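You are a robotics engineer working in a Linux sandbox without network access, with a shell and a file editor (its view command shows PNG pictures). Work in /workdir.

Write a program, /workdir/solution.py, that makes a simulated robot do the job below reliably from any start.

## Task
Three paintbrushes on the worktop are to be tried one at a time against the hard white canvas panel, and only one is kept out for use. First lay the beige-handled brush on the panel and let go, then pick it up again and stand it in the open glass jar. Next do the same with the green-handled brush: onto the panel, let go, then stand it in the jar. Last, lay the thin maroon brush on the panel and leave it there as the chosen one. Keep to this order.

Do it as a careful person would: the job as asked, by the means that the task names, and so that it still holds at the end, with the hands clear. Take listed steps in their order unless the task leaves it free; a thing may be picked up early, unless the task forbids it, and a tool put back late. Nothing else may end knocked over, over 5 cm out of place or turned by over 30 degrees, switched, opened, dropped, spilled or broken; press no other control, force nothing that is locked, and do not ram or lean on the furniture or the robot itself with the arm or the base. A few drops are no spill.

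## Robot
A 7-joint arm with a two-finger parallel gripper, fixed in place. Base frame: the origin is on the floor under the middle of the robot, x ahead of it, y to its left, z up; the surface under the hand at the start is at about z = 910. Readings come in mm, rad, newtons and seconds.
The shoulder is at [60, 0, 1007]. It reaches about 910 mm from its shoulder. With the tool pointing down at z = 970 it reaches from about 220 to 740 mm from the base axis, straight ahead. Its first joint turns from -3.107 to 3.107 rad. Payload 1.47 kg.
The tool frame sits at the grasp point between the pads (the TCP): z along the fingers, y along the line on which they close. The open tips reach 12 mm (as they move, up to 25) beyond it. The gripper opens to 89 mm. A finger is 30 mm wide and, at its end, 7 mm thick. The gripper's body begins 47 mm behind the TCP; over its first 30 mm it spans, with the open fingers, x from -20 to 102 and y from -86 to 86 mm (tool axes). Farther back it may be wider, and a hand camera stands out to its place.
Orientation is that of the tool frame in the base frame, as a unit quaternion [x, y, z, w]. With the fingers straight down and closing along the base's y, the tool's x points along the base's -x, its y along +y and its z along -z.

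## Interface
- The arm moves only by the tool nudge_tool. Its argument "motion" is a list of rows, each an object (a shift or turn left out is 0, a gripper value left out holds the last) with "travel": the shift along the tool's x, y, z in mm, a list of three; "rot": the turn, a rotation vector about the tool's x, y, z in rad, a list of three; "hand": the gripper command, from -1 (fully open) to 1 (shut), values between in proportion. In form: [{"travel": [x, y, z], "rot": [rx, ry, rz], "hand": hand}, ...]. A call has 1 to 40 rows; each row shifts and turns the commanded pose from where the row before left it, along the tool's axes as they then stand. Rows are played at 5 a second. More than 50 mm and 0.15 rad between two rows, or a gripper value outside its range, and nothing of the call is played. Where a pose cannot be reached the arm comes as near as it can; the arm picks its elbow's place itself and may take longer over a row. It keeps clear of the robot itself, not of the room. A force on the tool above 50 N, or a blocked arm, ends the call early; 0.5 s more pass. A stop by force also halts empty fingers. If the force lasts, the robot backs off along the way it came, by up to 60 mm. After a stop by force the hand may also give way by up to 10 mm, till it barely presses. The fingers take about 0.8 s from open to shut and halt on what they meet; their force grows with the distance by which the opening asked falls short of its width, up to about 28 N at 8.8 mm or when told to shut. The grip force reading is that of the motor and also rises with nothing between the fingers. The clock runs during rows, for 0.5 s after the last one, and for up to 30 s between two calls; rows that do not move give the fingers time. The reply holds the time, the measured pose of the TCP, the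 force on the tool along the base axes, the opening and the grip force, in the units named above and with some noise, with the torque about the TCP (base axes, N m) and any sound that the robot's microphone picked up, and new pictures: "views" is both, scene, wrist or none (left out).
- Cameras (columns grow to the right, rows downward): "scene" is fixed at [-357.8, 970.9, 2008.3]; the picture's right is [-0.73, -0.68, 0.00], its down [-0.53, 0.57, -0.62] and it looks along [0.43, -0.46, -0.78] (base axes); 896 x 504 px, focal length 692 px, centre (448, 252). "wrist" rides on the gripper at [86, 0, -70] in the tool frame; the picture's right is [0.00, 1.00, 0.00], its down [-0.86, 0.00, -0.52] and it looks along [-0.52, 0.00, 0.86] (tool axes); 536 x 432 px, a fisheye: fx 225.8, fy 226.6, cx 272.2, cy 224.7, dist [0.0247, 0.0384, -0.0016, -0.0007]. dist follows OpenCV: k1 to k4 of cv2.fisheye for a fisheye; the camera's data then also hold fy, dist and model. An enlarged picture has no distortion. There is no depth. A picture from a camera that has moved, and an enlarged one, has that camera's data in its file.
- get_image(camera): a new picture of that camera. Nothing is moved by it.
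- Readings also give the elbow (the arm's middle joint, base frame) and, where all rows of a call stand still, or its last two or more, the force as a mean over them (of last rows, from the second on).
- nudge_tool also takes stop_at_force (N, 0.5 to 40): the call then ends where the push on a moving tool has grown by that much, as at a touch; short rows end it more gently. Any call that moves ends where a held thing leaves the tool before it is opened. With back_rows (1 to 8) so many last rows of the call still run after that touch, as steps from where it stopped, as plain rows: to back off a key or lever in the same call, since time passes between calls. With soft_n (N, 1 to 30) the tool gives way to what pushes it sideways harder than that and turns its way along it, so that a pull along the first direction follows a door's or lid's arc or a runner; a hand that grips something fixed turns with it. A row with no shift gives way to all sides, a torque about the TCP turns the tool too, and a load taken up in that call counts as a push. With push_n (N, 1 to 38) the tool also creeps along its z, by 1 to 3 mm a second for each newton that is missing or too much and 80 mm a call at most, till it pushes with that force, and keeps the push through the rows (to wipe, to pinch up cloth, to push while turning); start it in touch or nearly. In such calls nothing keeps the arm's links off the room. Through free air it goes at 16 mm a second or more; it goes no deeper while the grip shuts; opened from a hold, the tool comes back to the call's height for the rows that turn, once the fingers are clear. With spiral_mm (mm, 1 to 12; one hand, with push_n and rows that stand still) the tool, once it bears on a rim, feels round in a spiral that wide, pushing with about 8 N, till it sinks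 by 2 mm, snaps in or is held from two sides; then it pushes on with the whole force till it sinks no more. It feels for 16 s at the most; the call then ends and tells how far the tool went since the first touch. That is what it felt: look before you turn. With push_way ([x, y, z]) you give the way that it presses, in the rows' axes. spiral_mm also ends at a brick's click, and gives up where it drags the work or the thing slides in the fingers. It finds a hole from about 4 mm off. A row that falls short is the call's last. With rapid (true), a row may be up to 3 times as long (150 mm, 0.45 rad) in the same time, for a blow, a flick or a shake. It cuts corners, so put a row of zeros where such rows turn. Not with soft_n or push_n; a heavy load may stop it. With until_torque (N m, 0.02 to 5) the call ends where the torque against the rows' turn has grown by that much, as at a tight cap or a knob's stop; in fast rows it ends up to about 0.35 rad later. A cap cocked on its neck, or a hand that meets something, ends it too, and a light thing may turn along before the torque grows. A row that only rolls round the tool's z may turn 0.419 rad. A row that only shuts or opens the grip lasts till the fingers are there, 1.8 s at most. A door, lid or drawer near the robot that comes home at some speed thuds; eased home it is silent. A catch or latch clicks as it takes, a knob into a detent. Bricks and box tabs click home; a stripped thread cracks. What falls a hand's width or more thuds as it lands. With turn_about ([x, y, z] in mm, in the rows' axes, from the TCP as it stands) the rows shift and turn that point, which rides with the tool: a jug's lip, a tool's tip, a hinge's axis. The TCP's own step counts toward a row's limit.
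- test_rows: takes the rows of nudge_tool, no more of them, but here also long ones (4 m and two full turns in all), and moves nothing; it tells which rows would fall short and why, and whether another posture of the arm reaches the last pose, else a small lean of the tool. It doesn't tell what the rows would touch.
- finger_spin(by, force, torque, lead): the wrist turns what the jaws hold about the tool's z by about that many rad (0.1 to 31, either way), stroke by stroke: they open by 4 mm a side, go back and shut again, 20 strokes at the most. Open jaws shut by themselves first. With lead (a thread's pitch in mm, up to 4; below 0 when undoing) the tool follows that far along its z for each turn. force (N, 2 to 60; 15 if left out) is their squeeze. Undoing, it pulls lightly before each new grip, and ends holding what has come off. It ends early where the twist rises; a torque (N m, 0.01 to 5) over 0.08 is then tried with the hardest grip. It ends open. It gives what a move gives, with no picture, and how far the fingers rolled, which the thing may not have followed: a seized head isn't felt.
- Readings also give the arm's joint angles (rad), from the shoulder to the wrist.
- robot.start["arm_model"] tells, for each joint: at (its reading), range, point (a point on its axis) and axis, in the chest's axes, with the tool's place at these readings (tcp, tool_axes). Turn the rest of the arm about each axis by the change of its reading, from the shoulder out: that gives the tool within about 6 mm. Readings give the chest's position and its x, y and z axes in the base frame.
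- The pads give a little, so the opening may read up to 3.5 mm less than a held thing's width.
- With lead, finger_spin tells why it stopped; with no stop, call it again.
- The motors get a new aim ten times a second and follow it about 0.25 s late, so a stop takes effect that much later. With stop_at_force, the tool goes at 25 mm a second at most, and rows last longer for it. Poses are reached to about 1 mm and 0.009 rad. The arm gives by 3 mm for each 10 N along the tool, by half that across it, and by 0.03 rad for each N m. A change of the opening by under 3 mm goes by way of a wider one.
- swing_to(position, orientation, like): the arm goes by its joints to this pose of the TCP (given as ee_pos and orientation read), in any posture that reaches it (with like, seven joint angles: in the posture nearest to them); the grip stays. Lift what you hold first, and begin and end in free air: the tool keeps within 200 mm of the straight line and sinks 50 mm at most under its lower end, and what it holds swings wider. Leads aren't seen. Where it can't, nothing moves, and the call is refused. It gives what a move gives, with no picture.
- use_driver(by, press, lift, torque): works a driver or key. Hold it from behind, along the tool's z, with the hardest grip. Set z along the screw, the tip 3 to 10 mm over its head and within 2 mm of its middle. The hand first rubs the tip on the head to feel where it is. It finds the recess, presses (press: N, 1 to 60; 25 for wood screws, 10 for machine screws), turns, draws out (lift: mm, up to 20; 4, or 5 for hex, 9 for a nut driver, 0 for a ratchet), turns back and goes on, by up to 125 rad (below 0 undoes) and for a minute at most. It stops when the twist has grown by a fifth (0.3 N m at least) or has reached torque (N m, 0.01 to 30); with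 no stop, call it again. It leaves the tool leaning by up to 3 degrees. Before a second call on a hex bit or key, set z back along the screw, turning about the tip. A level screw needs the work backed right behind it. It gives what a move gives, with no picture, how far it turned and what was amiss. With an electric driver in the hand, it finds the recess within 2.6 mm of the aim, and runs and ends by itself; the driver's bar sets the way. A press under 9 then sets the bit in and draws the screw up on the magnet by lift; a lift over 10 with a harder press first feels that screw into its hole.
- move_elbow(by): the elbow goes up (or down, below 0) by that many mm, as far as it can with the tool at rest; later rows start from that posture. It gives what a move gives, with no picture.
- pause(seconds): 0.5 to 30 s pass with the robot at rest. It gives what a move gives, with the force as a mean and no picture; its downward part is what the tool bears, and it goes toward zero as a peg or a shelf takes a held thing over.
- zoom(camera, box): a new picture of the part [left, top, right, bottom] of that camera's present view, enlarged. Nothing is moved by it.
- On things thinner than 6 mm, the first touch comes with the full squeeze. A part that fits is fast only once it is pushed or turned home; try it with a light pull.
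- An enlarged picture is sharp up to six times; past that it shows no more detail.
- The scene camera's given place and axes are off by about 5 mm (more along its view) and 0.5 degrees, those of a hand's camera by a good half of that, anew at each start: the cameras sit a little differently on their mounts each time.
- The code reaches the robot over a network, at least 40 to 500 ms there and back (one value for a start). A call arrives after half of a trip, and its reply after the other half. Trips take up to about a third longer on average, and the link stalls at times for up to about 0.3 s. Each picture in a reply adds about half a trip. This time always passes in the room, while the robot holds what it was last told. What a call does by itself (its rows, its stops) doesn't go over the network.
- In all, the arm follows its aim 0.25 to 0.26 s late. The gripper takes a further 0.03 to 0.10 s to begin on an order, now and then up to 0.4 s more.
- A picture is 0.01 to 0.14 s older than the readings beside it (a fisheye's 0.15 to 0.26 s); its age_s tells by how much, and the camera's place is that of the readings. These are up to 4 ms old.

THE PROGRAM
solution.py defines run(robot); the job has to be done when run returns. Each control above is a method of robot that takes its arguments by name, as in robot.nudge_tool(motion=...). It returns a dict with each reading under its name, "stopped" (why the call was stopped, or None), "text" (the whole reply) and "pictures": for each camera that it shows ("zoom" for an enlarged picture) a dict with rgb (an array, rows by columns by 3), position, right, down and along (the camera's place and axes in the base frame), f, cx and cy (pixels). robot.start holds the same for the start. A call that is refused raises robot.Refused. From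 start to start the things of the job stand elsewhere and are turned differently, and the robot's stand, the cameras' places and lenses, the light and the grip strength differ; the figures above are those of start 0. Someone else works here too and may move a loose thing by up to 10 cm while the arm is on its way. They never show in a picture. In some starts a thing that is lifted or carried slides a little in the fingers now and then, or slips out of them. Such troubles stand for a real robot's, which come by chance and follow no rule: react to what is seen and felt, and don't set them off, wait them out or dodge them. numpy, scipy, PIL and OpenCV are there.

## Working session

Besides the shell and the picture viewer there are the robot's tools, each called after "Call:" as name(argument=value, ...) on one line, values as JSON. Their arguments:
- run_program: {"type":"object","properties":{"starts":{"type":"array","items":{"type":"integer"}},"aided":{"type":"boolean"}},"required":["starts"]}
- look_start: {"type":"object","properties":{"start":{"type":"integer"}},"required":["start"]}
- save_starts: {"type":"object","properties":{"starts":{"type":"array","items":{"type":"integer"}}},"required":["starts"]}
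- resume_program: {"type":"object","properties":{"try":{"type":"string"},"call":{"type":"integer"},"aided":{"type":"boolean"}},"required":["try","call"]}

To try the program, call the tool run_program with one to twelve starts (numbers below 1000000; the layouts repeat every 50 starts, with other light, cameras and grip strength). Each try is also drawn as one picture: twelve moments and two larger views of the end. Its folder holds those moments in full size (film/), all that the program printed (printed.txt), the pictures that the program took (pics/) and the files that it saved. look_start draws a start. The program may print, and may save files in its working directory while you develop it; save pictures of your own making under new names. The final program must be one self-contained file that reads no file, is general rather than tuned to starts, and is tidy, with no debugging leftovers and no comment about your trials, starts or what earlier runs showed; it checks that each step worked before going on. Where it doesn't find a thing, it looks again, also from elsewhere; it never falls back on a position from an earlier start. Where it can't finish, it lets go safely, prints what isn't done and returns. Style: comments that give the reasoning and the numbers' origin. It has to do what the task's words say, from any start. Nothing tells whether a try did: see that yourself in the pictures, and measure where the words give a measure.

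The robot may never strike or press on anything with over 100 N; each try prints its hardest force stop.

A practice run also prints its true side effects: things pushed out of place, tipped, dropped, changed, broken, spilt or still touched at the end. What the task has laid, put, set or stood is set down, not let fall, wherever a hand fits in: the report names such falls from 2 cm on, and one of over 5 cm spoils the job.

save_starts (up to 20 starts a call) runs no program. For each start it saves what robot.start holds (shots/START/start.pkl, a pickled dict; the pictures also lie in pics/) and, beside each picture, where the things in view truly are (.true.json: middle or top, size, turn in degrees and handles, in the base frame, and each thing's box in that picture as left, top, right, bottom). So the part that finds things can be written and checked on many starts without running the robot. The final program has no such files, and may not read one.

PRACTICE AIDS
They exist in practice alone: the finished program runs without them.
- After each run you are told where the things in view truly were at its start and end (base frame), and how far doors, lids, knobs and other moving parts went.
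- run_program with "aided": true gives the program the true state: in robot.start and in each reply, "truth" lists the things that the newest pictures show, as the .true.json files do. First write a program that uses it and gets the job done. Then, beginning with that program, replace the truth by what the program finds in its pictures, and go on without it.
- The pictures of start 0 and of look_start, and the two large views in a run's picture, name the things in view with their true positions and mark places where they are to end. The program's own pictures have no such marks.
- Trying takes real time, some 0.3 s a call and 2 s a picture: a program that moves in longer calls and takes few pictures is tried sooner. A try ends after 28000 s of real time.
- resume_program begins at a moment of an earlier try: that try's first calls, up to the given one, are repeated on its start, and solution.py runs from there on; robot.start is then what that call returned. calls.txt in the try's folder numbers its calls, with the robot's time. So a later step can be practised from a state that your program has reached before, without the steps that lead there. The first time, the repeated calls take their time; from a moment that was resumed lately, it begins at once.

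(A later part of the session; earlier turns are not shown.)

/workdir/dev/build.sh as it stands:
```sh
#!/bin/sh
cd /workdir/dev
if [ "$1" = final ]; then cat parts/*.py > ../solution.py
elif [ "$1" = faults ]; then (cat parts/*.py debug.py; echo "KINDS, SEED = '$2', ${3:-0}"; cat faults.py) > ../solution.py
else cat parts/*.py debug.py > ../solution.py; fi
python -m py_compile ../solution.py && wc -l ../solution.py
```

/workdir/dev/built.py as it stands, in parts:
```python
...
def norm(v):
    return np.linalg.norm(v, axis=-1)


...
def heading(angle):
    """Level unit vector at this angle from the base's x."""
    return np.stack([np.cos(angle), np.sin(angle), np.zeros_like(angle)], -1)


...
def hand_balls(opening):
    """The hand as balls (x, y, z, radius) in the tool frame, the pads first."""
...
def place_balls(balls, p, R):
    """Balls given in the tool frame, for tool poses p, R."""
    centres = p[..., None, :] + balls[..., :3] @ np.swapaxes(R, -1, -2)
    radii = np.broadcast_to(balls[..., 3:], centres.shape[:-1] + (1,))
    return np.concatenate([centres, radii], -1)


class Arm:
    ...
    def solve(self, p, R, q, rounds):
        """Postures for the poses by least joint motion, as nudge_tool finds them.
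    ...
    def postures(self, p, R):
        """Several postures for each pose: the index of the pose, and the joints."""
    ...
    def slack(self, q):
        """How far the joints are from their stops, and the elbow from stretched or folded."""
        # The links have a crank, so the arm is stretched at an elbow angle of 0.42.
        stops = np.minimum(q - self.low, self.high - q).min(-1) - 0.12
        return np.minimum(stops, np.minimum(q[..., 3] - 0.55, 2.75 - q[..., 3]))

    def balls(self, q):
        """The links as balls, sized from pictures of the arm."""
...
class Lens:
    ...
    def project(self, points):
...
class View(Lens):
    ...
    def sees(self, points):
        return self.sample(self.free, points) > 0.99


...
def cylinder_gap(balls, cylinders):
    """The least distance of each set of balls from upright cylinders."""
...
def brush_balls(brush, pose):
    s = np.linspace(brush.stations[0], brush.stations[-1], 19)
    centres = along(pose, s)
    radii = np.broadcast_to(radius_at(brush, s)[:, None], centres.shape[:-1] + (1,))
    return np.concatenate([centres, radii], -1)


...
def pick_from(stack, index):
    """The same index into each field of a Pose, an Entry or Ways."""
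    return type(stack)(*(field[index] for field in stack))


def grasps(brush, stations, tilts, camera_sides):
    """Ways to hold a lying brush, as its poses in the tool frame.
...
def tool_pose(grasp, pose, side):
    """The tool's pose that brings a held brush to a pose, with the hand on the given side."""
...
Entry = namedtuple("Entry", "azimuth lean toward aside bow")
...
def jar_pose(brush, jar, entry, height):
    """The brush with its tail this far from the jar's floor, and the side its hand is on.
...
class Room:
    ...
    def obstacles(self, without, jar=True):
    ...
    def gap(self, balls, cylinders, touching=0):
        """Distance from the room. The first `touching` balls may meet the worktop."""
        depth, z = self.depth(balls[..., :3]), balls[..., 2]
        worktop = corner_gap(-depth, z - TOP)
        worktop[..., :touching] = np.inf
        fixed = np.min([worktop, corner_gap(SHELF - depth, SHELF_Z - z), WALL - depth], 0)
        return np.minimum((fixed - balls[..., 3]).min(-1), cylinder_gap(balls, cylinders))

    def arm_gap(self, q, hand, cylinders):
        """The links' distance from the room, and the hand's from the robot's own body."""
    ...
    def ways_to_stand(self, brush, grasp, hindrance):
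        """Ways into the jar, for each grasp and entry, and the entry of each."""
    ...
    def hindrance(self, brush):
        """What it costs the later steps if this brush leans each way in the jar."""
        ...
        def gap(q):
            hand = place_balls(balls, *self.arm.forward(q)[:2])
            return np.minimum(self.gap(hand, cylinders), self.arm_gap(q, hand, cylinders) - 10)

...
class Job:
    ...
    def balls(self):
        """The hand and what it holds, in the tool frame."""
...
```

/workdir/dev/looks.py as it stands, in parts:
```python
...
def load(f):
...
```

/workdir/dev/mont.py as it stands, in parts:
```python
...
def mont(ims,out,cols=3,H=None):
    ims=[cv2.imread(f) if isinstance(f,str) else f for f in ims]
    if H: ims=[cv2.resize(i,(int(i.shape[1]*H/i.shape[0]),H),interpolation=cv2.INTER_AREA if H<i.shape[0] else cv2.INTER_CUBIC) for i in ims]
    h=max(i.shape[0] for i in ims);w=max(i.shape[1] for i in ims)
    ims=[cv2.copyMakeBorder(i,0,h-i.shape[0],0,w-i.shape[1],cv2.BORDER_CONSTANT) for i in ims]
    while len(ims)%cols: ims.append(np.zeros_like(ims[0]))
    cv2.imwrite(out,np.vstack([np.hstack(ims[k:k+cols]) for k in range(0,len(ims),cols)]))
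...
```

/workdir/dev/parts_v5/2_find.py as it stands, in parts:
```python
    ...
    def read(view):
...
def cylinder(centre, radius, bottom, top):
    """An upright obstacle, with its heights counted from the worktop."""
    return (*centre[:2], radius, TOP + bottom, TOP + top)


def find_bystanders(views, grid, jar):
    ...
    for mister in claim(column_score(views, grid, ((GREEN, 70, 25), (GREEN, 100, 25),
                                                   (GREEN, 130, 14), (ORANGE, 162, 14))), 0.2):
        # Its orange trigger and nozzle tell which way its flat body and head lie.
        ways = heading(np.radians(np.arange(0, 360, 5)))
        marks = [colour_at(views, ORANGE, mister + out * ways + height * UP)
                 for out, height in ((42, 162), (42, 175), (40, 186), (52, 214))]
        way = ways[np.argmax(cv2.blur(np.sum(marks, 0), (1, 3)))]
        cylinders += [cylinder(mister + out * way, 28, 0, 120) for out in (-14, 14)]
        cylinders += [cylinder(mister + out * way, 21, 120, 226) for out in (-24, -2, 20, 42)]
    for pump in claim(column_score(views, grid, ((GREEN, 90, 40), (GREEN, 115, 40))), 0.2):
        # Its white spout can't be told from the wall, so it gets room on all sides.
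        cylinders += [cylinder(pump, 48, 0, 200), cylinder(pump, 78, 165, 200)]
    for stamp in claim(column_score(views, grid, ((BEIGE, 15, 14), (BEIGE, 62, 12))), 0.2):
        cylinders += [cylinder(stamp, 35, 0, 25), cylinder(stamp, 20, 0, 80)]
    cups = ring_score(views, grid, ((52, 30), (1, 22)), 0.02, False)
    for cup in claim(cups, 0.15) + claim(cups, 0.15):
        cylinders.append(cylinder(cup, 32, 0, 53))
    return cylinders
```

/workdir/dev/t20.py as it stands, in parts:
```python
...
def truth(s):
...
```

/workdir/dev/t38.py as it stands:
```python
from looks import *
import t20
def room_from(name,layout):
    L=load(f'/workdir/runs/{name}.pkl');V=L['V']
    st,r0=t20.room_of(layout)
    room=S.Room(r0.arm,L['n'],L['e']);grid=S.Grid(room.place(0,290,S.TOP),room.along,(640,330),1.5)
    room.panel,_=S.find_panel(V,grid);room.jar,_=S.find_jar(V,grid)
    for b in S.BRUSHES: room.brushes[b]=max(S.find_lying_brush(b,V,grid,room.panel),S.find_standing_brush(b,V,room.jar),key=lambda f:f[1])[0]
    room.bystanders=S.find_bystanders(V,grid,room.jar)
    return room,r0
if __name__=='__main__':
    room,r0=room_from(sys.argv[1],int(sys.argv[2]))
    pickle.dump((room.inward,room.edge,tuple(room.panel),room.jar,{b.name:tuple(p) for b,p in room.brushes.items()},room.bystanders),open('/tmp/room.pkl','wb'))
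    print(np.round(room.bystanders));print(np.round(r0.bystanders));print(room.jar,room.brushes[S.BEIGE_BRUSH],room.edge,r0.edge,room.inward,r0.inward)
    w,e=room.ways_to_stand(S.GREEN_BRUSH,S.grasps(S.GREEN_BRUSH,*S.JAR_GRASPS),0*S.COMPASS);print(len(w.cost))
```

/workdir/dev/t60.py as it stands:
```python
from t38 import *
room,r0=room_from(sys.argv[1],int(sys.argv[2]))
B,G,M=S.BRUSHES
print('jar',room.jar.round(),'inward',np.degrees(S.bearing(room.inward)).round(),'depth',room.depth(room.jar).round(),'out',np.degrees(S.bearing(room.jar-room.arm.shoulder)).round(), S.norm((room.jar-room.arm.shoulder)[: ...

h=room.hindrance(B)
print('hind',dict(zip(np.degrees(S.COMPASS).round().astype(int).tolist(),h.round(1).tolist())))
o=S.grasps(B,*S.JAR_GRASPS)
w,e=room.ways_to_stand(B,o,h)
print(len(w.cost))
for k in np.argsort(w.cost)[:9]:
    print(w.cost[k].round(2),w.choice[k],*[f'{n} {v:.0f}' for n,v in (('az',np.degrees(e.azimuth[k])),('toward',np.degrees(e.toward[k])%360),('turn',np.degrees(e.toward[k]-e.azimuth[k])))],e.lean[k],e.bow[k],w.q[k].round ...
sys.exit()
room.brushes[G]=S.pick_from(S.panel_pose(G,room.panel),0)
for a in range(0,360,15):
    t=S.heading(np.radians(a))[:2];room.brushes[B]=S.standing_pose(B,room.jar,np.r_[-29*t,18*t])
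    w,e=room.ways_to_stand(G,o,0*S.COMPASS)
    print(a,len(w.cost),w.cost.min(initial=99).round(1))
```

```bash
cd /workdir/dev; cat > t61.py <<'E'
from t38 import *
room,r0=room_from(sys.argv[1],int(sys.argv[2]))
B,G,M=S.BRUSHES
cyl=room.obstacles(B);balls=S.hand_balls(S.SPREAD);arm=room.arm
print(room.jar,room.bystanders[-2:])
for st,tilt in ((20,20),(20,35),(33,20)):
  g=S.pick_from(S.grasps(B,(st,),(tilt,),(1,)),0)
  print('grasp',st,tilt)
  for az in (92,99,107,114,122,129):
    out='%4d'%az
    for turn in (0,30,60,90):
        e=S.Entry(*map(np.array,(np.radians(az),0.17,np.radians(az+turn),0.,0.35)))
        pose,side=S.jar_pose(B,room.jar,e,np.linspace(S.JAR_STROKE,0,5))
        p,R=S.tool_pose(g,pose,side)
        p=np.vstack([p,[p[-1]-s*70*R[-1,:,2] for s in(.5,1)]]);R=np.vstack([R,R[[-1,-1]]])
        reach=S.norm(p-247*R[...,2]-arm.shoulder).max()
        hg=room.gap(S.place_balls(balls,p,R),cyl,S.PAD_BALLS).min()
        bg=room.gap(S.brush_balls(B,pose),room.obstacles(B,jar=False),19).min()
        i,q=arm.postures(p[:1],R[:1]);ag=sl=-99
        if len(q):
            ag=np.full(len(q),999.);sl=ag.copy()
            for k in range(len(p)):
                q,f=arm.solve(np.repeat(p[k:k+1],len(q),0),np.repeat(R[k:k+1],len(q),0),q,4)
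                hand=S.place_balls(balls,np.repeat(p[k:k+1],len(q),0),np.repeat(R[k:k+1],len(q),0))
                ag=np.minimum(ag,room.arm_gap(q,hand[:,S.PAD_BALLS:],cyl));sl=np.minimum(sl,np.where(f,arm.slack(q),-1))
            k=np.argmax(np.minimum(ag-15,sl*100));ag,sl=ag[k],sl[k]
        out+=' | t%d r%.0f h%3.0f b%3.0f a%3.0f s%5.2f'%(turn,reach,hg,bg,ag,sl)
    print(out)
E
python t61.py 016_start107/look00 7
```

```text
[456.43742726 743.52278042 910.        ] [(np.float64(636.749656458486), np.float64(556.8465901844061), 32, 910.0, 963.0), (np.float64(527.5016587651644), np.float64(593.9696961966998), 32, 910.0, 963.0)]
grasp 20 20
  92 | t0 r677 h-21 b 20 a 49 s 0.51 | t30 r663 h-30 b 32 a 42 s 0.61 | t60 r646 h-33 b 43 a 42 s 0.70 | t90 r632 h-29 b 31 a 48 s 0.75
  99 | t0 r696 h-13 b 22 a 64 s 0.35 | t30 r681 h-20 b 36 a 58 s 0.49 | t60 r664 h-22 b 41 a 60 s 0.60 | t90 r651 h-17 b 32 a 67 s 0.67
 107 | t0 r720 h -3 b 26 a 55 s-0.11 | t30 r704 h -8 b 39 a 72 s 0.26 | t60 r688 h -8 b 40 a 67 s 0.43 | t90 r677 h -3 b 35 a 48 s 0.52
 114 | t0 r744 h  7 b 29 a-99 s-99.00 | t30 r728 h  3 b 43 a 38 s-1.00 | t60 r712 h  3 b 39 a 43 s 0.15 | t90 r703 h  6 b 35 a 18 s 0.28
 122 | t0 r776 h -4 b 32 a-99 s-99.00 | t30 r757 h  4 b 43 a-99 s-99.00 | t60 r743 h 11 b 37 a-99 s-99.00 | t90 r736 h  7 b 34 a-99 s-99.00
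 129 | t0 r808 h-13 b 36 a-99 s-99.00 | t30 r787 h -5 b 41 a-99 s-99.00 | t60 r771 h  1 b 36 a-99 s-99.00 | t90 r765 h  3 b 34 a-99 s-99.00
grasp 20 35
  92 | t0 r723 h-20 b 20 a 36 s-1.00 | t30 r705 h-28 b 32 a 34 s 0.20 | t60 r683 h-33 b 43 a 29 s 0.49 | t90 r662 h-37 b 31 a 32 s 0.64
  99 | t0 r737 h-13 b 22 a 36 s-1.00 | t30 r718 h-24 b 36 a 43 s 0.02 | t60 r696 h-28 b 41 a 43 s 0.38 | t90 r677 h-25 b 32 a 49 s 0.54
 107 | t0 r757 h -5 b 26 a-99 s-99.00 | t30 r736 h-14 b 39 a 43 s-1.00 | t60 r714 h-16 b 40 a 58 s 0.13 | t90 r698 h-11 b 35 a 65 s 0.36
 114 | t0 r776 h  3 b 29 a-99 s-99.00 | t30 r754 h -4 b 43 a-99 s-99.00 | t60 r733 h -5 b 39 a 60 s-1.00 | t90 r719 h  1 b 35 a 67 s 0.03
 122 | t0 r802 h -6 b 32 a-99 s-99.00 | t30 r777 h  4 b 43 a-99 s-99.00 | t60 r758 h  8 b 37 a-99 s-99.00 | t90 r746 h 13 b 34 a-99 s-99.00
 129 | t0 r831 h-14 b 36 a-99 s-99.00 | t30 r804 h -4 b 41 a-99 s-99.00 | t60 r782 h  3 b 36 a-99 s-99.00 | t90 r771 h  6 b 34 a-99 s-99.00
grasp 33 20
  92 | t0 r682 h-22 b 20 a 49 s 0.47 | t30 r667 h-32 b 32 a 41 s 0.58 | t60 r648 h-35 b 43 a 40 s 0.68 | t90 r633 h-30 b 31 a 48 s 0.74
  99 | t0 r700 h-13 b 22 a 63 s 0.30 | t30 r684 h-22 b 36 a 56 s 0.46 | t60 r666 h-24 b 41 a 58 s 0.59 | t90 r652 h-19 b 32 a 66 s 0.66
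 107 | t0 r724 h -3 b 26 a 58 s-1.00 | t30 r707 h-10 b 39 a 72 s 0.22 | t60 r690 h-10 b 40 a 75 s 0.42 | t90 r678 h -5 b 35 a 56 s 0.51
 114 | t0 r748 h  6 b 29 a-99 s-99.00 | t30 r730 h  1 b 43 a-99 s-99.00 | t60 r714 h  1 b 39 a 54 s 0.13 | t90 r704 h  5 b 35 a 28 s 0.28
 122 | t0 r779 h -4 b 32 a-99 s-99.00 | t30 r759 h  5 b 43 a-99 s-99.00 | t60 r744 h 12 b 37 a-99 s-99.00 | t90 r736 h 15 b 34 a-99 s-99.00
 129 | t0 r812 h-13 b 36 a-99 s-99.00 | t30 r790 h -4 b 41 a-99 s-99.00 | t60 r772 h  3 b 36 a-99 s-99.00 | t90 r766 h  5 b 34 a-99 s-99.00
```

```bash
cd /workdir/dev; sed -i 's/for st,tilt in .*/for st,tilt in ((20,10),(20,0),(46,5)):/' t61.py; python t61.py 016_start107/look00 7 | grep -v "^  9"; python - <<'E'
from t38 import *
room,r0=room_from('016_start107/look00',7)
B=S.BEIGE_BRUSH;cyl=room.obstacles(B);balls=S.hand_balls(S.SPREAD)
g=S.pick_from(S.grasps(B,(20,),(20,),(1,)),0)
for az,turn in((107,30),(114,60),(122,0),(129,30)):
    e=S.Entry(*map(np.array,(np.radians(az),0.17,np.radians(az+turn),0.,0.35)))
    pose,side=S.jar_pose(B,room.jar,e,np.linspace(S.JAR_STROKE,0,5));p,R=S.tool_pose(g,pose,side)
    p=np.vstack([p,[p[-1]-s*70*R[-1,:,2] for s in(.5,1)]]);R=np.vstack([R,R[[-1,-1]]])
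    pb=S.place_balls(balls,p,R)
    G=np.array([[[S.cylinder_gap(pb[k,i][None],[c]) for c in cyl[:14]] for i in range(len(balls))] for k in range(7)])
    k,i,c=np.unravel_index(G.argmin(),G.shape);print(az,turn,G.min().round(),'step',k,'ball',balls[i],'cyl',np.round(cyl[c]))
E
```

```text
[456.43742726 743.52278042 910.        ] [(np.float64(636.749656458486), np.float64(556.8465901844061), 32, 910.0, 963.0), (np.float64(527.5016587651644), np.float64(593.9696961966998), 32, 910.0, 963.0)]
grasp 20 10
 107 | t0 r703 h -1 b 26 a 29 s 0.19 | t30 r690 h -5 b 39 a 34 s 0.40 | t60 r679 h -5 b 40 a 31 s 0.49 | t90 r672 h-10 b 35 a 25 s 0.53
 114 | t0 r729 h  8 b 29 a-99 s-99.00 | t30 r716 h  6 b 43 a  6 s 0.05 | t60 r706 h  2 b 39 a -4 s 0.24 | t90 r700 h-10 b 35 a-13 s 0.30
 122 | t0 r764 h -3 b 32 a-99 s-99.00 | t30 r748 h  4 b 43 a-99 s-99.00 | t60 r738 h  2 b 37 a-99 s-99.00 | t90 r735 h-10 b 34 a-99 s-99.00
 129 | t0 r797 h-12 b 36 a-99 s-99.00 | t30 r780 h -6 b 41 a-99 s-99.00 | t60 r769 h -1 b 36 a-99 s-99.00 | t90 r766 h -5 b 34 a-99 s-99.00
grasp 20 0
 107 | t0 r694 h -1 b 26 a 13 s 0.34 | t30 r685 h -6 b 39 a 20 s 0.42 | t60 r677 h -8 b 40 a 22 s 0.48 | t90 r673 h-21 b 35 a 21 s 0.51
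 114 | t0 r722 h  1 b 29 a-99 s-99.00 | t30 r712 h -2 b 43 a-14 s 0.12 | t60 r705 h-10 b 39 a-15 s 0.24 | t90 r702 h-21 b 35 a-12 s 0.27
 122 | t0 r758 h -3 b 32 a-99 s-99.00 | t30 r745 h -1 b 43 a-99 s-99.00 | t60 r739 h -8 b 37 a-99 s-99.00 | t90 r737 h-21 b 34 a-99 s-99.00
 129 | t0 r791 h-13 b 36 a-99 s-99.00 | t30 r776 h -6 b 41 a-99 s-99.00 | t60 r769 h -4 b 36 a-99 s-99.00 | t90 r769 h -8 b 34 a-99 s-99.00
grasp 46 5
 107 | t0 r702 h -2 b 26 a 26 s 0.25 | t30 r690 h -8 b 39 a 32 s 0.39 | t60 r678 h -8 b 40 a 29 s 0.48 | t90 r671 h -4 b 35 a 24 s 0.53
 114 | t0 r729 h  7 b 29 a-99 s-99.00 | t30 r716 h  3 b 43 a  2 s 0.04 | t60 r705 h  3 b 39 a -7 s 0.19 | t90 r700 h  2 b 35 a-15 s 0.31
 122 | t0 r764 h -4 b 32 a-99 s-99.00 | t30 r748 h  5 b 43 a-99 s-99.00 | t60 r738 h 11 b 37 a-99 s-99.00 | t90 r734 h  2 b 34 a-99 s-99.00
 129 | t0 r797 h-13 b 36 a-99 s-99.00 | t30 r780 h -4 b 41 a-99 s-99.00 | t60 r768 h  2 b 36 a-99 s-99.00 | t90 r766 h  3 b 34 a-99 s-99.00
107 30 -8.0 step 4 ball [  0.          51.4        -61.26836393  18.        ] cyl [ 390.  670.   21. 1030. 1136.]
114 60 3.0 step 4 ball [  0.          51.4        -61.26836393  18.        ] cyl [ 390.  670.   21. 1030. 1136.]
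122 0 15.0 step 4 ball [ 9.         21.5        18.55272679  5.5       ] cyl [ 456.  744.   30.  995. 1013.]
129 30 13.0 step 4 ball [ 9.         21.5        18.55272679  5.5       ] cyl [ 456.  744.   30.  995. 1013.]
```

```bash
cd /workdir/dev; python - <<'E'
from t38 import *
st,T=t20.truth(7)
for x in T:
    if 'mister' in x['name'] or 'jar' in x['name']: print({k:v for k,v in x.items() if k!='box'})
# draw the modelled cylinders on close views
L=load('/workdir/runs/016_start107/look00.pkl');room,r0=room_from('016_start107/look00',7)
ims=[]
for v in L['V']:
    m=np.array([362,636,1070.])
    if v.fisheye or not v.sees(m[None])[0]: continue
    im=v.data['rgb'][...,::-1].copy()
    for c in room.bystanders[:6]:
        for z in c[3:]:
            px=v.project(np.array([c[0],c[1],z])+c[2]*S.heading(np.linspace(0,6.283,40)))
            cv2.polylines(im,[px.round().astype(np.int32)],True,(255,0,255),1)
    u,w=v.project(m).astype(int);r=int(v.focal[0]*150/S.norm(m-v.position))
    ims.append(im[max(w-r,0):w+r,max(u-r,0):u+r])
print(len(ims));mont(ims,'m.png',3,330)
E
```

```text
{'name': 'brush jar', 'top': [459.0, 739.0, 914.0], 'size': [49.0, 49.0], 'yaw': -140.0}
{'name': 'water mister trigger', 'centre': [387.0, 671.0, 1090.0], 'handles': [[391.0, 676.0, 1085.0]], 'moves': 'turns', 'axis': [-0.82, 0.57, 0.0], 'pivot': [385.0, 667.0, 1113.0], 'now': -0.0, 'shut_open': [0.0, 20.0]}
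{'name': 'water mister', 'centre': [370.0, 646.0, 1022.0], 'size': [99.0, 52.0, 225.0], 'yaw': -125.0, 'tilt': 0, 'foot_top_z': [910.0, 1135.0]}
{'name': 'glass jar', 'centre': [459.0, 739.0, 961.0], 'size': [72.0, 72.0, 103.0], 'yaw': -140.0, 'tilt': 0, 'foot_top_z': [910.0, 1013.0]}
5
```

View /workdir/dev/m.png

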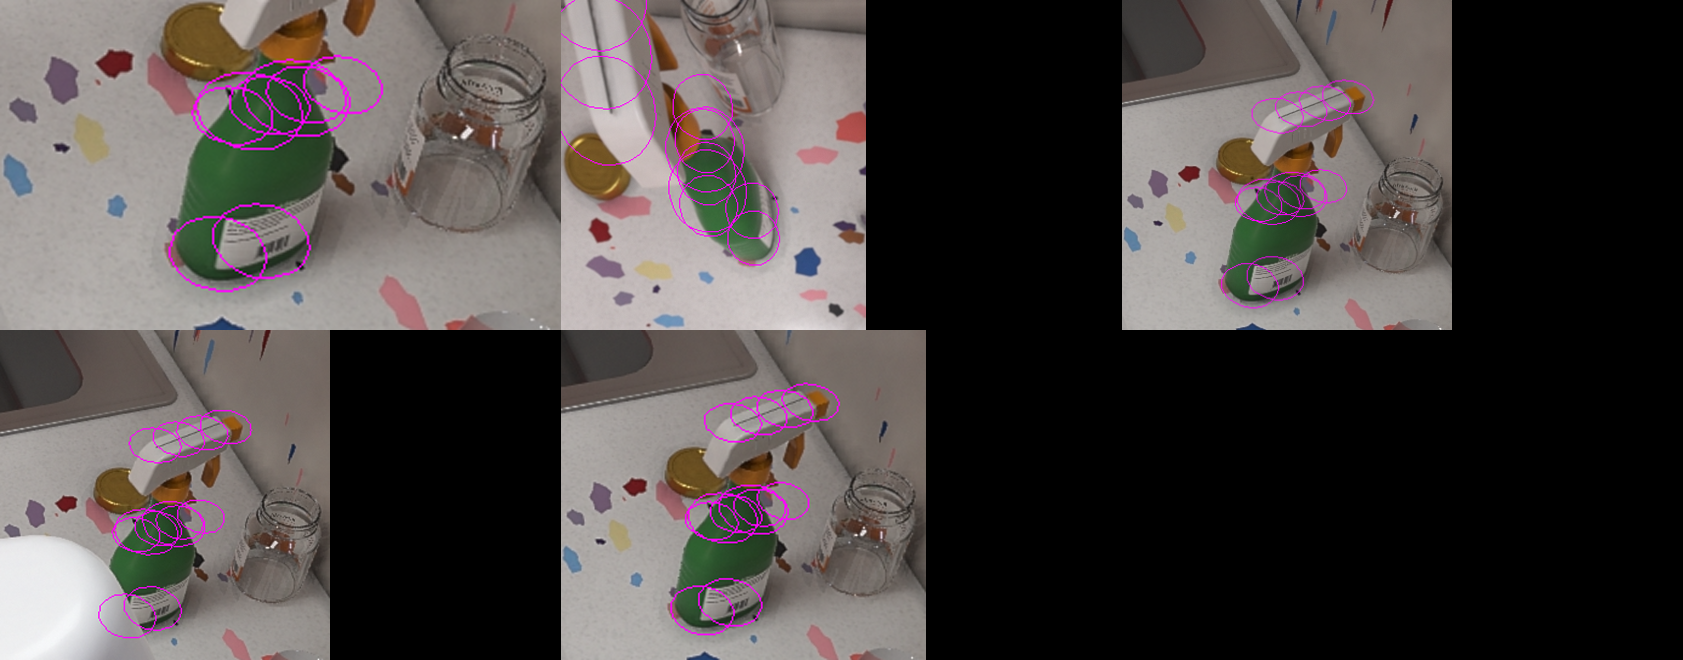

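```bash
cd /workdir/dev; python - <<'E'
p='parts/2_find.py';s=open(p).read()
old='''        cylinders += [cylinder(mister + out * way, 21, 120, 226) for out in (-24, -2, 20, 42)]
'''
new='''        cylinders += [cylinder(mister + out * way, radius, 120, 226)
                      for out, radius in ((-24, 21), (-2, 21), (20, 18), (43, 16))]
'''
assert old in s;open(p,'w').write(s.replace(old,new))
E
for r in 017_start107 017_start57 016_start107 015_start107; do python t60.py $r/look00 7 | grep -v hind | awk '!s[$2 $4 $6 $9]++' ; done
```

```text
jar [457. 738. 910.] inward 45.0 depth 567.0 out 62.0 838.5227387522583
330
3.29 0 az 114 toward 174 turn 60 0.17 0.35 [0.4 1.  1.1 0.9 0.5 0.8 1.5]
3.82 3 az 114 toward 174 turn 60 0.17 0.35 [0.4 1.  1.1 0.9 0.5 0.8 1.6]
4.42 6 az 114 toward 174 turn 60 0.17 0.35 [0.4 1.  1.1 0.9 0.5 0.8 1.6]
4.57 0 az 107 toward 107 turn 0 0.17 0.35 [0.5 1.  1.1 0.8 0.4 0.8 1.9]
jar [457. 734. 910.] inward 45.0 depth 564.0 out 62.0 834.7895153129625
557
2.88 3 az 114 toward 174 turn 60 0.17 0.35 [0.3 1.  1.1 1.  0.6 0.8 1.5]
2.97 0 az 107 toward 107 turn 0 0.17 0.35 [0.5 1.  1.1 0.8 0.4 0.7 1.8]
3.13 0 az 114 toward 174 turn 60 0.17 0.35 [0.3 1.  1.1 1.  0.6 0.8 1.5]
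jar [456. 744. 910.] inward 45.0 depth 570.0 out 62.0 842.6965487560593
290
4.0 0 az 114 toward 174 turn 60 0.17 0.35 [0.4 1.  1.1 0.9 0.5 0.8 1.5]
4.87 3 az 114 toward 174 turn 60 0.17 0.35 [0.4 1.  1.1 0.9 0.5 0.8 1.6]
5.59 6 az 114 toward 174 turn 60 0.17 0.35 [0.4 1.  1.1 0.9 0.5 0.9 1.6]
11.81 4 az 99 toward 309 turn 210 0.3 0.0 [0.5 1.  1.  0.6 0.2 0.9 2.2]
jar [457. 742. 910.] inward 45.0 depth 570.0 out 62.0 842.2607861777285
304
3.98 0 az 114 toward 174 turn 60 0.17 0.35 [0.4 1.  1.1 0.9 0.5 0.8 1.5]
4.85 3 az 114 toward 174 turn 60 0.17 0.35 [0.4 1.  1.1 0.9 0.5 0.8 1.6]
5.57 6 az 114 toward 174 turn 60 0.17 0.35 [0.4 1.  1.1 0.9 0.5 0.9 1.6]
11.78 4 az 99 toward 309 turn 210 0.3 0.0 [0.5 1.  1.  0.6 0.2 0.9 2.2]
```

```bash
cd /workdir/dev; cat > t62.py <<'E'
from t38 import *
import copy
room,r0=room_from('017_start107/look00',7)
B,G,M=S.BRUSHES
h=room.hindrance(B);rng=np.random.default_rng(1)
def mister(m,way,new):
    c=[S.cylinder(m+o*way,28,0,120) for o in(-14,14)]
    return c+[S.cylinder(m+o*way,r,120,226) for o,r in (((-24,21),(-2,21),(20,18),(43,16)) if new else ((-24,21),(-2,21),(20,21),(42,21)))]
rest=room.bystanders[6:];res={0:[],1:[]}
for n in range(30):
    jar=np.array([459,739,910.])+rng.normal(0,3,3)*[1,1,0];m=np.array([364,637,910.])+rng.normal(0,2.5,3)*[1,1,0];way=S.heading(np.radians(55+rng.normal(0,4)))
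    g=S.grasps(B,(20+rng.normal(0,4),),(20+rng.normal(0,2),),(1,))
    for new in (0,1):
        r=copy.copy(room);r.jar=jar;r.bystanders=mister(m,way,new)+rest
        w,e=r.ways_to_stand(B,g,h);k=np.argmin(w.cost) if len(w.cost) else None
        res[new].append('none' if k is None else '%.0f(%.0f,%.0f)'%(w.cost[k],np.degrees(e.azimuth[k]),np.degrees(e.toward[k]-e.azimuth[k])))
for new in res: print(new,' '.join(res[new]))
E
python t62.py
```

```text
0 3(114,60) 3(114,60) 5(114,60) 4(114,60) 4(114,60) 4(114,60) 4(114,60) 4(114,60) 4(114,60) 4(114,60) 4(114,60) 4(107,0) 4(114,60) 4(114,60) 4(114,60) 3(114,60) 4(107,0) 4(114,60) 5(114,60) 3(114,60) 16(99,270) 15(99,270) 5(114,60) 4(114,60) 4(114,60) 4(107,0) 4(114,60) 4(115,60) 4(114,60) 4(114,60)
1 3(114,60) 3(107,0) 5(114,60) 3(114,60) 4(107,0) 4(114,60) 3(106,0) 4(114,60) 3(114,60) 3(114,60) 3(107,0) 3(107,0) 3(106,0) 4(114,60) 3(114,60) 3(114,60) 3(107,0) 3(114,60) 4(114,60) 3(114,60) 5(114,60) 5(114,60) 4(114,60) 3(106,0) 4(114,60) 3(107,0) 3(114,60) 4(115,60) 3(107,0) 3(114,60)
```

```bash
cd /workdir; dev/build.sh final; md5sum solution.py; rm -rf dev/parts_v6; cp -r dev/parts dev/parts_v6; awk 'length>100' solution.py | wc -l
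```

```text
1675 ../solution.py
54fa5772dab22c66581bad13b48b58b6  solution.py
0
```

Call:
run_program(starts=[257,307,210,211,212,213,214,215,216,217])

```text
start 257: the program ran to its end; ended at 418 s after 276 calls; force stops 0; side effects: none; picture: runs/025_start257/film.png
truly, at the start (base frame, mm): flat paintbrush middle [58.0, 444.0, 917.0], turned 176.0 degrees; small canvas panel middle [322.0, 298.0, 912.0], turned -81.0 degrees; brush jar top [459.0, 739.0, 914.0], turned -140.0 degrees; flat paintbrush middle [187.0, 569.0, 917.0], turned 135.0 degrees; short maroon paintbrush middle [459.0, 466.0, 914.0], turned 91.0 degrees; rubber stamp middle [426.0, 108.0, 949.0], turned -45.0 degrees; ink pad middle [515.0, 203.0, 918.0], turned -45.0 degrees; water mister middle [370.0, 646.0, 1022.0], turned -125.0 degrees; water mister trigger middle [387.0, 671.0, 1090.0], turned to -0.0 degrees (shut 0.0, open 20.0); green paint pump head middle [677.0, 415.0, 1095.0], slid to -0.0 (shut 0.0, open 20.0); mixing cup middle [529.0, 593.0, 936.0], turned 135.0 degrees; green paint pump middle [692.0, 430.0, 988.0], turned -45.0 degrees; mixing cup middle [640.0, 555.0, 936.0], turned 135.0 degrees
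truly, at the end (base frame, mm): flat paintbrush middle [445.0, 756.0, 1023.0], turned 130.0 degrees; small canvas panel middle [325.0, 302.0, 912.0], turned -81.0 degrees; brush jar top [459.0, 739.0, 914.0], turned -140.0 degrees; flat paintbrush middle [470.0, 720.0, 1025.0], turned -88.0 degrees; short maroon paintbrush middle [327.0, 299.0, 918.0], turned 45.0 degrees; water mister trigger middle [387.0, 671.0, 1090.0], turned to -0.0 degrees (shut 0.0, open 20.0); water mister middle [370.0, 646.0, 1022.0], turned -125.0 degrees; rubber stamp middle [426.0, 108.0, 949.0], turned -45.0 degrees; ink pad middle [515.0, 203.0, 918.0], turned -45.0 degrees
truly, parts that move: water mister trigger turns from 0 (shut) to 20 (open) degrees: -0 at the start, -0 to -0 on the way, -0 at the end; green paint pump head slides from 0 (shut) to 20 (open) mm: -0 at the start, -0 to -0 on the way, -0 at the end
Done: two brushes stand in the jar, the maroon one lies on the panel.

start 307: the program ran to its end; ended at 409 s after 280 calls; force stops 0; side effects: none; picture: runs/025_start307/film.png
truly, at the start (base frame, mm): flat paintbrush middle [58.0, 444.0, 917.0], turned 176.0 degrees; small canvas panel middle [322.0, 298.0, 912.0], turned -81.0 degrees; flat paintbrush middle [187.0, 569.0, 917.0], turned 135.0 degrees; short maroon paintbrush middle [459.0, 466.0, 914.0], turned 91.0 degrees; water mister trigger middle [387.0, 671.0, 1090.0], turned to -0.0 degrees (shut 0.0, open 20.0); water mister middle [370.0, 646.0, 1022.0], turned -125.0 degrees; mixing cup middle [529.0, 593.0, 936.0], turned 135.0 degrees; green paint pump head middle [677.0, 415.0, 1095.0], slid to -0.0 (shut 0.0, open 20.0); ink pad middle [515.0, 203.0, 918.0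], turned -45.0 degrees; rubber stamp middle [426.0, 108.0, 949.0], turned -45.0 degrees; glass jar middle [459.0, 739.0, 961.0], turned -140.0 degrees; mixing cup middle [640.0, 555.0, 936.0], turned 135.0 degrees; green paint pump middle [692.0, 430.0, 988.0], turned -45.0 degrees; lid middle [283.0, 778.0, 917.0], turned 135.0 degrees; sky blue paint bottle middle [379.0, 708.0, 1478.0], turned -11.0 degrees
truly, at the end (base frame, mm): flat paintbrush middle [454.0, 760.0, 1023.0], turned 101.0 degrees; small canvas panel middle [323.0, 297.0, 912.0], turned -81.0 degrees; brush jar top [459.0, 739.0, 914.0], turned -140.0 degrees; flat paintbrush middle [465.0, 718.0, 1025.0], turned -100.0 degrees; short maroon paintbrush middle [324.0, 295.0, 918.0], turned 45.0 degrees; water mister trigger middle [387.0, 671.0, 1090.0], turned to -0.0 degrees (shut 0.0, open 20.0); water mister middle [370.0, 646.0, 1022.0], turned -125.0 degrees; rubber stamp middle [426.0, 108.0, 949.0], turned -45.0 degrees; ink pad middle [515.0, 203.0, 918.0], turned -45.0 degrees
truly, parts that move: water mister trigger turns from 0 (shut) to 20 (open) degrees: -0 at the start, -0 to -0 on the way, -0 at the end; green paint pump head slides from 0 (shut) to 20 (open) mm: -0 at the start, -0 to -0 on the way, -0 at the end; top sink unit drawer slides from 0 (shut) to 475 (open) mm: 0 at the start, 0 to 0 on the way, 0 at the end
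Done: two brushes stand in the jar, the maroon one lies on the panel.

start 210: the program ran to its end; ended at 403 s after 283 calls; force stops 0; side effects: none; picture: runs/025_start210/film.png
truly, at the start (base frame, mm): flat paintbrush middle [82.0, 554.0, 917.0], turned 135.0 degrees; small canvas panel middle [340.0, 424.0, 912.0], turned -110.0 degrees; brush jar top [151.0, 580.0, 914.0], turned 36.0 degrees; flat paintbrush middle [137.0, 744.0, 917.0], turned 47.0 degrees; short maroon paintbrush middle [443.0, 602.0, 914.0], turned 133.0 degrees; rubber stamp middle [497.0, 179.0, 949.0], turned -45.0 degrees; green paint pump head middle [635.0, 464.0, 1095.0], slid to -0.0 (shut 0.0, open 20.0); glass jar middle [151.0, 580.0, 961.0], turned 36.0 degrees; ink pad middle [585.0, 274.0, 918.0], turned -45.0 degrees; green paint pump middle [650.0, 479.0, 988.0], turned -45.0 degrees; top sink unit drawer middle [430.0, 453.0, 787.0], slid to 0.0 (shut 0.0, open 475.0); mixing cup middle [487.0, 641.0, 936.0], turned 135.0 degrees; water mister middle [441.0, 716.0, 1022.0], turned -125.0 degrees; water mister trigger middle [458.0, 741.0, 1090.0], turned to -0.0 degrees (shut 0.0, open 20.0)
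truly, at the end (base frame, mm): flat paintbrush middle [161.0, 600.0, 1023.0], turned 53.0 degrees; small canvas panel middle [337.0, 420.0, 912.0], turned -110.0 degrees; flat paintbrush middle [135.0, 565.0, 1024.0], turned -154.0 degrees; short maroon paintbrush middle [338.0, 419.0, 918.0], turned -164.0 degrees; glass jar middle [151.0, 580.0, 961.0], turned 36.0 degrees; water mister trigger middle [458.0, 741.0, 1090.0], turned to -0.0 degrees (shut 0.0, open 20.0); water mister middle [441.0, 716.0, 1022.0], turned -125.0 degrees; mixing cup middle [487.0, 641.0, 936.0], turned 135.0 degrees; green paint pump head middle [635.0, 464.0, 1095.0], slid to -0.0 (shut 0.0, open 20.0)
truly, parts that move: green paint pump head slides from 0 (shut) to 20 (open) mm: -0 at the start, -0 to -0 on the way, -0 at the end; top sink unit drawer slides from 0 (shut) to 475 (open) mm: 0 at the start, 0 to 0 on the way, 0 at the end; water mister trigger turns from 0 (shut) to 20 (open) degrees: -0 at the start, -0 to -0 on the way, -0 at the end; second sink unit drawer slides from 0 (shut) to 475 (open) mm: 0 at the start, 0 to 0 on the way, 0 at the end; tap lever turns from 0 (shut) to 40 (open) degrees: -0 at the start, -0 to -0 on the way, -0 at the end; tap spout turns from 0 (shut) to 60 (open) degrees: 0 at the start, 0 to 0 on the way, 0 at the end
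Done: two brushes stand in the jar, the maroon one lies on the panel.

start 211: the program ran to its end; ended at 462 s after 274 calls; force stops 0; side effects: none; picture: runs/025_start211/film.png
truly, at the start (base frame, mm): flat paintbrush middle [135.0, 557.0, 917.0], turned 127.0 degrees; small canvas panel middle [378.0, 330.0, 912.0], turned 125.0 degrees; brush jar top [289.0, 735.0, 914.0], turned -16.0 degrees; flat paintbrush middle [249.0, 515.0, 917.0], turned 135.0 degrees; short maroon paintbrush middle [555.0, 433.0, 914.0], turned 104.0 degrees; rubber stamp middle [532.0, 144.0, 949.0], turned -45.0 degrees; ink pad middle [621.0, 239.0, 918.0], turned -45.0 degrees; green paint pump head middle [738.0, 361.0, 1095.0], slid to -0.0 (shut 0.0, open 20.0); green paint pump middle [753.0, 375.0, 988.0], turned -45.0 degrees; top sink unit drawer middle [465.0, 418.0, 787.0], slid to 0.0 (shut 0.0, open 475.0)
truly, at the end (base frame, mm): flat paintbrush middle [284.0, 756.0, 1023.0], turned 110.0 degrees; small canvas panel middle [381.0, 329.0, 912.0], turned 124.0 degrees; brush jar top [289.0, 735.0, 914.0], turned -16.0 degrees; flat paintbrush middle [273.0, 749.0, 1024.0], turned 117.0 degrees; short maroon paintbrush middle [382.0, 328.0, 918.0], turned 71.0 degrees; water mister trigger middle [493.0, 706.0, 1090.0], turned to -0.0 degrees (shut 0.0, open 20.0); glass jar middle [289.0, 735.0, 961.0], turned -16.0 degrees; water mister middle [476.0, 681.0, 1022.0], turned -125.0 degrees; mixing cup middle [590.0, 538.0, 936.0], turned 135.0 degrees
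truly, parts that move: green paint pump head slides from 0 (shut) to 20 (open) mm: -0 at the start, -0 to -0 on the way, -0 at the end; top sink unit drawer slides from 0 (shut) to 475 (open) mm: 0 at the start, 0 to 0 on the way, 0 at the end; water mister trigger turns from 0 (shut) to 20 (open) degrees: -0 at the start, -0 to -0 on the way, -0 at the end; tap spout turns from 0 (shut) to 60 (open) degrees: 0 at the start, 0 to 0 on the way, 0 at the end; tap lever turns from 0 (shut) to 40 (open) degrees: -0 at the start, -0 to -0 on the way, -0 at the end
Done: two brushes stand in the jar, the maroon one lies on the panel.

start 212: the program ran to its end; ended at 365 s after 276 calls; force stops 0; side effects: none; picture: runs/025_start212/film.png
truly, at the start (base frame, mm): flat paintbrush middle [49.0, 452.0, 917.0], turned 138.0 degrees; small canvas panel middle [310.0, 275.0, 912.0], turned -97.0 degrees; brush jar top [187.0, 720.0, 914.0], turned -5.0 degrees; flat paintbrush middle [120.0, 537.0, 917.0], turned 143.0 degrees; short maroon paintbrush middle [474.0, 408.0, 914.0], turned 141.0 degrees
truly, at the end (base frame, mm): flat paintbrush middle [164.0, 722.0, 1023.0], turned 172.0 degrees; small canvas panel middle [308.0, 273.0, 912.0], turned -97.0 degrees; brush jar top [187.0, 720.0, 914.0], turned -5.0 degrees; flat paintbrush middle [207.0, 711.0, 1025.0], turned -48.0 degrees; short maroon paintbrush middle [309.0, 271.0, 918.0], turned 137.0 degrees; water mister trigger middle [423.0, 635.0, 1090.0], turned to -0.0 degrees (shut 0.0, open 20.0); water mister middle [405.0, 610.0, 1022.0], turned -125.0 degrees; glass jar middle [187.0, 720.0, 961.0], turned -5.0 degrees; mixing cup middle [471.0, 516.0, 936.0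], turned 135.0 degrees
truly, parts that move: water mister trigger turns from 0 (shut) to 20 (open) degrees: -0 at the start, -0 to -0 on the way, -0 at the end; tap spout turns from 0 (shut) to 60 (open) degrees: 0 at the start, 0 to 0 on the way, 0 at the end; green paint pump head slides from 0 (shut) to 20 (open) mm: -0 at the start, -0 to -0 on the way, -0 at the end; tap lever turns from 0 (shut) to 40 (open) degrees: -0 at the start, -0 to -0 on the way, -0 at the end
Done: two brushes stand in the jar, the maroon one lies on the panel.

start 213: the program ran to its end; ended at 356 s after 274 calls; force stops 0; side effects: none; picture: runs/025_start213/film.png
truly, at the start (base frame, mm): flat paintbrush middle [150.0, 477.0, 917.0], turned 163.0 degrees; small canvas panel middle [356.0, 291.0, 912.0], turned -158.0 degrees; brush jar top [243.0, 752.0, 914.0], turned 30.0 degrees; flat paintbrush middle [254.0, 636.0, 917.0], turned 135.0 degrees; short maroon paintbrush middle [438.0, 577.0, 914.0], turned 128.0 degrees; rubber stamp middle [497.0, 179.0, 949.0], turned -45.0 degrees; ink pad middle [585.0, 274.0, 918.0], turned -45.0 degrees; top sink unit drawer middle [430.0, 453.0, 787.0], slid to 0.0 (shut 0.0, open 475.0)
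truly, at the end (base frame, mm): flat paintbrush middle [223.0, 762.0, 1023.0], turned 152.0 degrees; small canvas panel middle [349.0, 293.0, 912.0], turned -156.0 degrees; brush jar top [243.0, 752.0, 914.0], turned 30.0 degrees; flat paintbrush middle [259.0, 737.0, 1025.0], turned -70.0 degrees; short maroon paintbrush middle [348.0, 289.0, 918.0], turned 151.0 degrees; glass jar middle [243.0, 752.0, 961.0], turned 30.0 degrees; water mister trigger middle [458.0, 741.0, 1090.0], turned to -0.0 degrees (shut 0.0, open 20.0); water mister middle [441.0, 716.0, 1022.0], turned -125.0 degrees
truly, parts that move: top sink unit drawer slides from 0 (shut) to 475 (open) mm: 0 at the start, 0 to 0 on the way, 0 at the end; green paint pump head slides from 0 (shut) to 20 (open) mm: -0 at the start, -0 to -0 on the way, -0 at the end; water mister trigger turns from 0 (shut) to 20 (open) degrees: -0 at the start, -0 to -0 on the way, -0 at the end; tap spout turns from 0 (shut) to 60 (open) degrees: 0 at the start, 0 to 0 on the way, 0 at the end; tap lever turns from 0 (shut) to 40 (open) degrees: -0 at the start, -0 to -0 on the way, -0 at the end
Done: two brushes stand in the jar, the maroon one lies on the panel.

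start 214: the program ran to its end; ended at 401 s after 273 calls; force stops 0; side effects: none; picture: runs/025_start214/film.png
truly, at the start (base frame, mm): flat paintbrush middle [203.0, 382.0, 917.0], turned 136.0 degrees; small canvas panel middle [377.0, 238.0, 912.0], turned -135.0 degrees; brush jar top [397.0, 537.0, 914.0], turned 52.0 degrees; flat paintbrush middle [168.0, 487.0, 917.0], turned 133.0 degrees; short maroon paintbrush middle [468.0, 381.0, 914.0], turned 167.0 degrees; glass jar middle [397.0, 537.0, 961.0], turned 52.0 degrees
truly, at the end (base frame, mm): flat paintbrush middle [401.0, 558.0, 1023.0], turned 85.0 degrees; small canvas panel middle [374.0, 240.0, 912.0], turned -135.0 degrees; flat paintbrush middle [386.0, 556.0, 1025.0], turned 95.0 degrees; short maroon paintbrush middle [374.0, 242.0, 918.0], turned 171.0 degrees; glass jar middle [397.0, 537.0, 961.0], turned 52.0 degrees; rubber stamp middle [497.0, 108.0, 949.0], turned -45.0 degrees; ink pad middle [585.0, 203.0, 918.0], turned -45.0 degrees; water mister trigger middle [458.0, 671.0, 1090.0], turned to -0.0 degrees (shut 0.0, open 20.0); water mister middle [441.0, 646.0, 1022.0], turned -125.0 degrees; mixing cup middle [559.0, 499.0, 936.0], turned 135.0 degrees; green paint pump head middle [707.0, 321.0, 1095.0], slid to -0.0 (shut 0.0, open 20.0); top sink unit drawer middle [430.0, 383.0, 787.0], slid to 0.0 (shut 0.0, open 475.0)
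truly, parts that move: water mister trigger turns from 0 (shut) to 20 (open) degrees: -0 at the start, -0 to -0 on the way, -0 at the end; tap spout turns from 0 (shut) to 60 (open) degrees: 0 at the start, 0 to 0 on the way, 0 at the end; green paint pump head slides from 0 (shut) to 20 (open) mm: -0 at the start, -0 to -0 on the way, -0 at the end; top sink unit drawer slides from 0 (shut) to 475 (open) mm: 0 at the start, 0 to 0 on the way, 0 at the end; second sink unit drawer slides from 0 (shut) to 475 (open) mm: 0 at the start, 0 to 0 on the way, 0 at the end
Done: two brushes stand in the jar, the maroon one lies on the panel.

start 215: the program ran to its end; ended at 419 s after 275 calls; force stops 0; side effects: none; picture: runs/025_start215/film.png
truly, at the start (base frame, mm): flat paintbrush middle [92.0, 500.0, 917.0], turned 157.0 degrees; small canvas panel middle [399.0, 338.0, 912.0], turned -2.0 degrees; brush jar top [185.0, 803.0, 914.0], turned 67.0 degrees; flat paintbrush middle [263.0, 551.0, 917.0], turned 148.0 degrees; short maroon paintbrush middle [485.0, 489.0, 914.0], turned 146.0 degrees; rubber stamp middle [462.0, 144.0, 949.0], turned -45.0 degrees
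truly, at the end (base frame, mm): flat paintbrush middle [166.0, 814.0, 1024.0], turned 159.0 degrees; small canvas panel middle [397.0, 337.0, 912.0], turned -3.0 degrees; brush jar top [185.0, 803.0, 914.0], turned 67.0 degrees; flat paintbrush middle [204.0, 793.0, 1024.0], turned -9.0 degrees; short maroon paintbrush middle [396.0, 336.0, 918.0], turned 123.0 degrees; water mister trigger middle [423.0, 706.0, 1090.0], turned to -0.0 degrees (shut 0.0, open 20.0); water mister middle [405.0, 681.0, 1022.0], turned -125.0 degrees; glass jar middle [185.0, 803.0, 961.0], turned 67.0 degrees
truly, parts that move: water mister trigger turns from 0 (shut) to 20 (open) degrees: -0 at the start, -0 to -0 on the way, -0 at the end; green paint pump head slides from 0 (shut) to 20 (open) mm: -0 at the start, -0 to -0 on the way, -0 at the end; top sink unit drawer slides from 0 (shut) to 475 (open) mm: 0 at the start, 0 to 0 on the way, 0 at the end; second sink unit drawer slides from 0 (shut) to 475 (open) mm: 0 at the start, 0 to 0 on the way, 0 at the end; tap lever turns from 0 (shut) to 40 (open) degrees: -0 at the start, -0 to -0 on the way, -0 at the end; tap spout turns from 0 (shut) to 60 (open) degrees: 0 at the start, 0 to 0 on the way, 0 at the end; third sink unit drawer slides from 0 (shut) to 475 (open) mm: 0 at the start, 0 to 0 on the way, 0 at the end
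Done: two brushes stand in the jar, the maroon one lies on the panel.

start 216: the program ran to its end; ended at 434 s after 273 calls; force stops 0; side effects: none; picture: runs/025_start216/film.png
truly, at the start (base frame, mm): flat paintbrush middle [512.0, -119.0, 917.0], turned 40.0 degrees; small canvas panel middle [310.0, -374.0, 912.0], turned 139.0 degrees; brush jar top [784.0, -258.0, 914.0], turned 72.0 degrees; flat paintbrush middle [547.0, -205.0, 917.0], turned 42.0 degrees; short maroon paintbrush middle [484.0, -455.0, 914.0], turned 108.0 degrees; rubber stamp middle [143.0, -532.0, 949.0], turned -135.0 degrees; ink pad middle [239.0, -621.0, 918.0], turned -135.0 degrees; mixing cup middle [537.0, -592.0, 936.0], turned 45.0 degrees; water mister middle [681.0, -476.0, 1022.0], turned 145.0 degrees; water mister trigger middle [706.0, -494.0, 1090.0], turned to -0.0 degrees (shut 0.0, open 20.0); green paint pump head middle [359.0, -740.0, 1095.0], slid to -0.0 (shut 0.0, open 20.0)
truly, at the end (base frame, mm): flat paintbrush middle [798.0, -242.0, 1023.0], turned 61.0 degrees; small canvas panel middle [308.0, -370.0, 912.0], turned 140.0 degrees; brush jar top [784.0, -258.0, 914.0], turned 72.0 degrees; flat paintbrush middle [785.0, -236.0, 1025.0], turned 63.0 degrees; short maroon paintbrush middle [305.0, -371.0, 918.0], turned 85.0 degrees; water mister trigger middle [706.0, -494.0, 1090.0], turned to -0.0 degrees (shut 0.0, open 20.0); water mister middle [681.0, -476.0, 1022.0], turned 145.0 degrees; glass jar middle [784.0, -258.0, 961.0], turned 72.0 degrees
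truly, parts that move: water mister trigger turns from 0 (shut) to 20 (open) degrees: -0 at the start, -0 to -0 on the way, -0 at the end; green paint pump head slides from 0 (shut) to 20 (open) mm: -0 at the start, -0 to -0 on the way, -0 at the end; tap spout turns from 0 (shut) to 60 (open) degrees: 0 at the start, 0 to 0 on the way, 0 at the end; tap lever turns from 0 (shut) to 40 (open) degrees: -0 at the start, -0 to -0 on the way, -0 at the end
Done: two brushes stand in the jar, the maroon one lies on the panel.

start 217: the program ran to its end; ended at 376 s after 274 calls; force stops 0; side effects: none; picture: runs/025_start217/film.png
truly, at the start (base frame, mm): flat paintbrush middle [155.0, 537.0, 917.0], turned 135.0 degrees; small canvas panel middle [339.0, 292.0, 912.0], turned -149.0 degrees; brush jar top [249.0, 727.0, 914.0], turned -154.0 degrees; flat paintbrush middle [196.0, 613.0, 917.0], turned 158.0 degrees; short maroon paintbrush middle [492.0, 429.0, 914.0], turned 120.0 degrees
truly, at the end (base frame, mm): flat paintbrush middle [239.0, 747.0, 1023.0], turned 123.0 degrees; small canvas panel middle [333.0, 293.0, 912.0], turned -149.0 degrees; brush jar top [249.0, 727.0, 914.0], turned -154.0 degrees; flat paintbrush middle [230.0, 737.0, 1025.0], turned 126.0 degrees; short maroon paintbrush middle [332.0, 293.0, 918.0], turned 86.0 degrees; water mister trigger middle [423.0, 706.0, 1090.0], turned to -0.0 degrees (shut 0.0, open 20.0); water mister middle [405.0, 681.0, 1022.0], turned -125.0 degrees; glass jar middle [249.0, 727.0, 961.0], turned -154.0 degrees
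truly, parts that move: water mister trigger turns from 0 (shut) to 20 (open) degrees: -0 at the start, -0 to -0 on the way, -0 at the end; green paint pump head slides from 0 (shut) to 20 (open) mm: -0 at the start, -0 to -0 on the way, -0 at the end; tap spout turns from 0 (shut) to 60 (open) degrees: 0 at the start, 0 to 0 on the way, 0 at the end; tap lever turns from 0 (shut) to 40 (open) degrees: -0 at the start, -0 to -0 on the way, -0 at the end
Done: two brushes stand in the jar, the maroon one lies on the panel.
```

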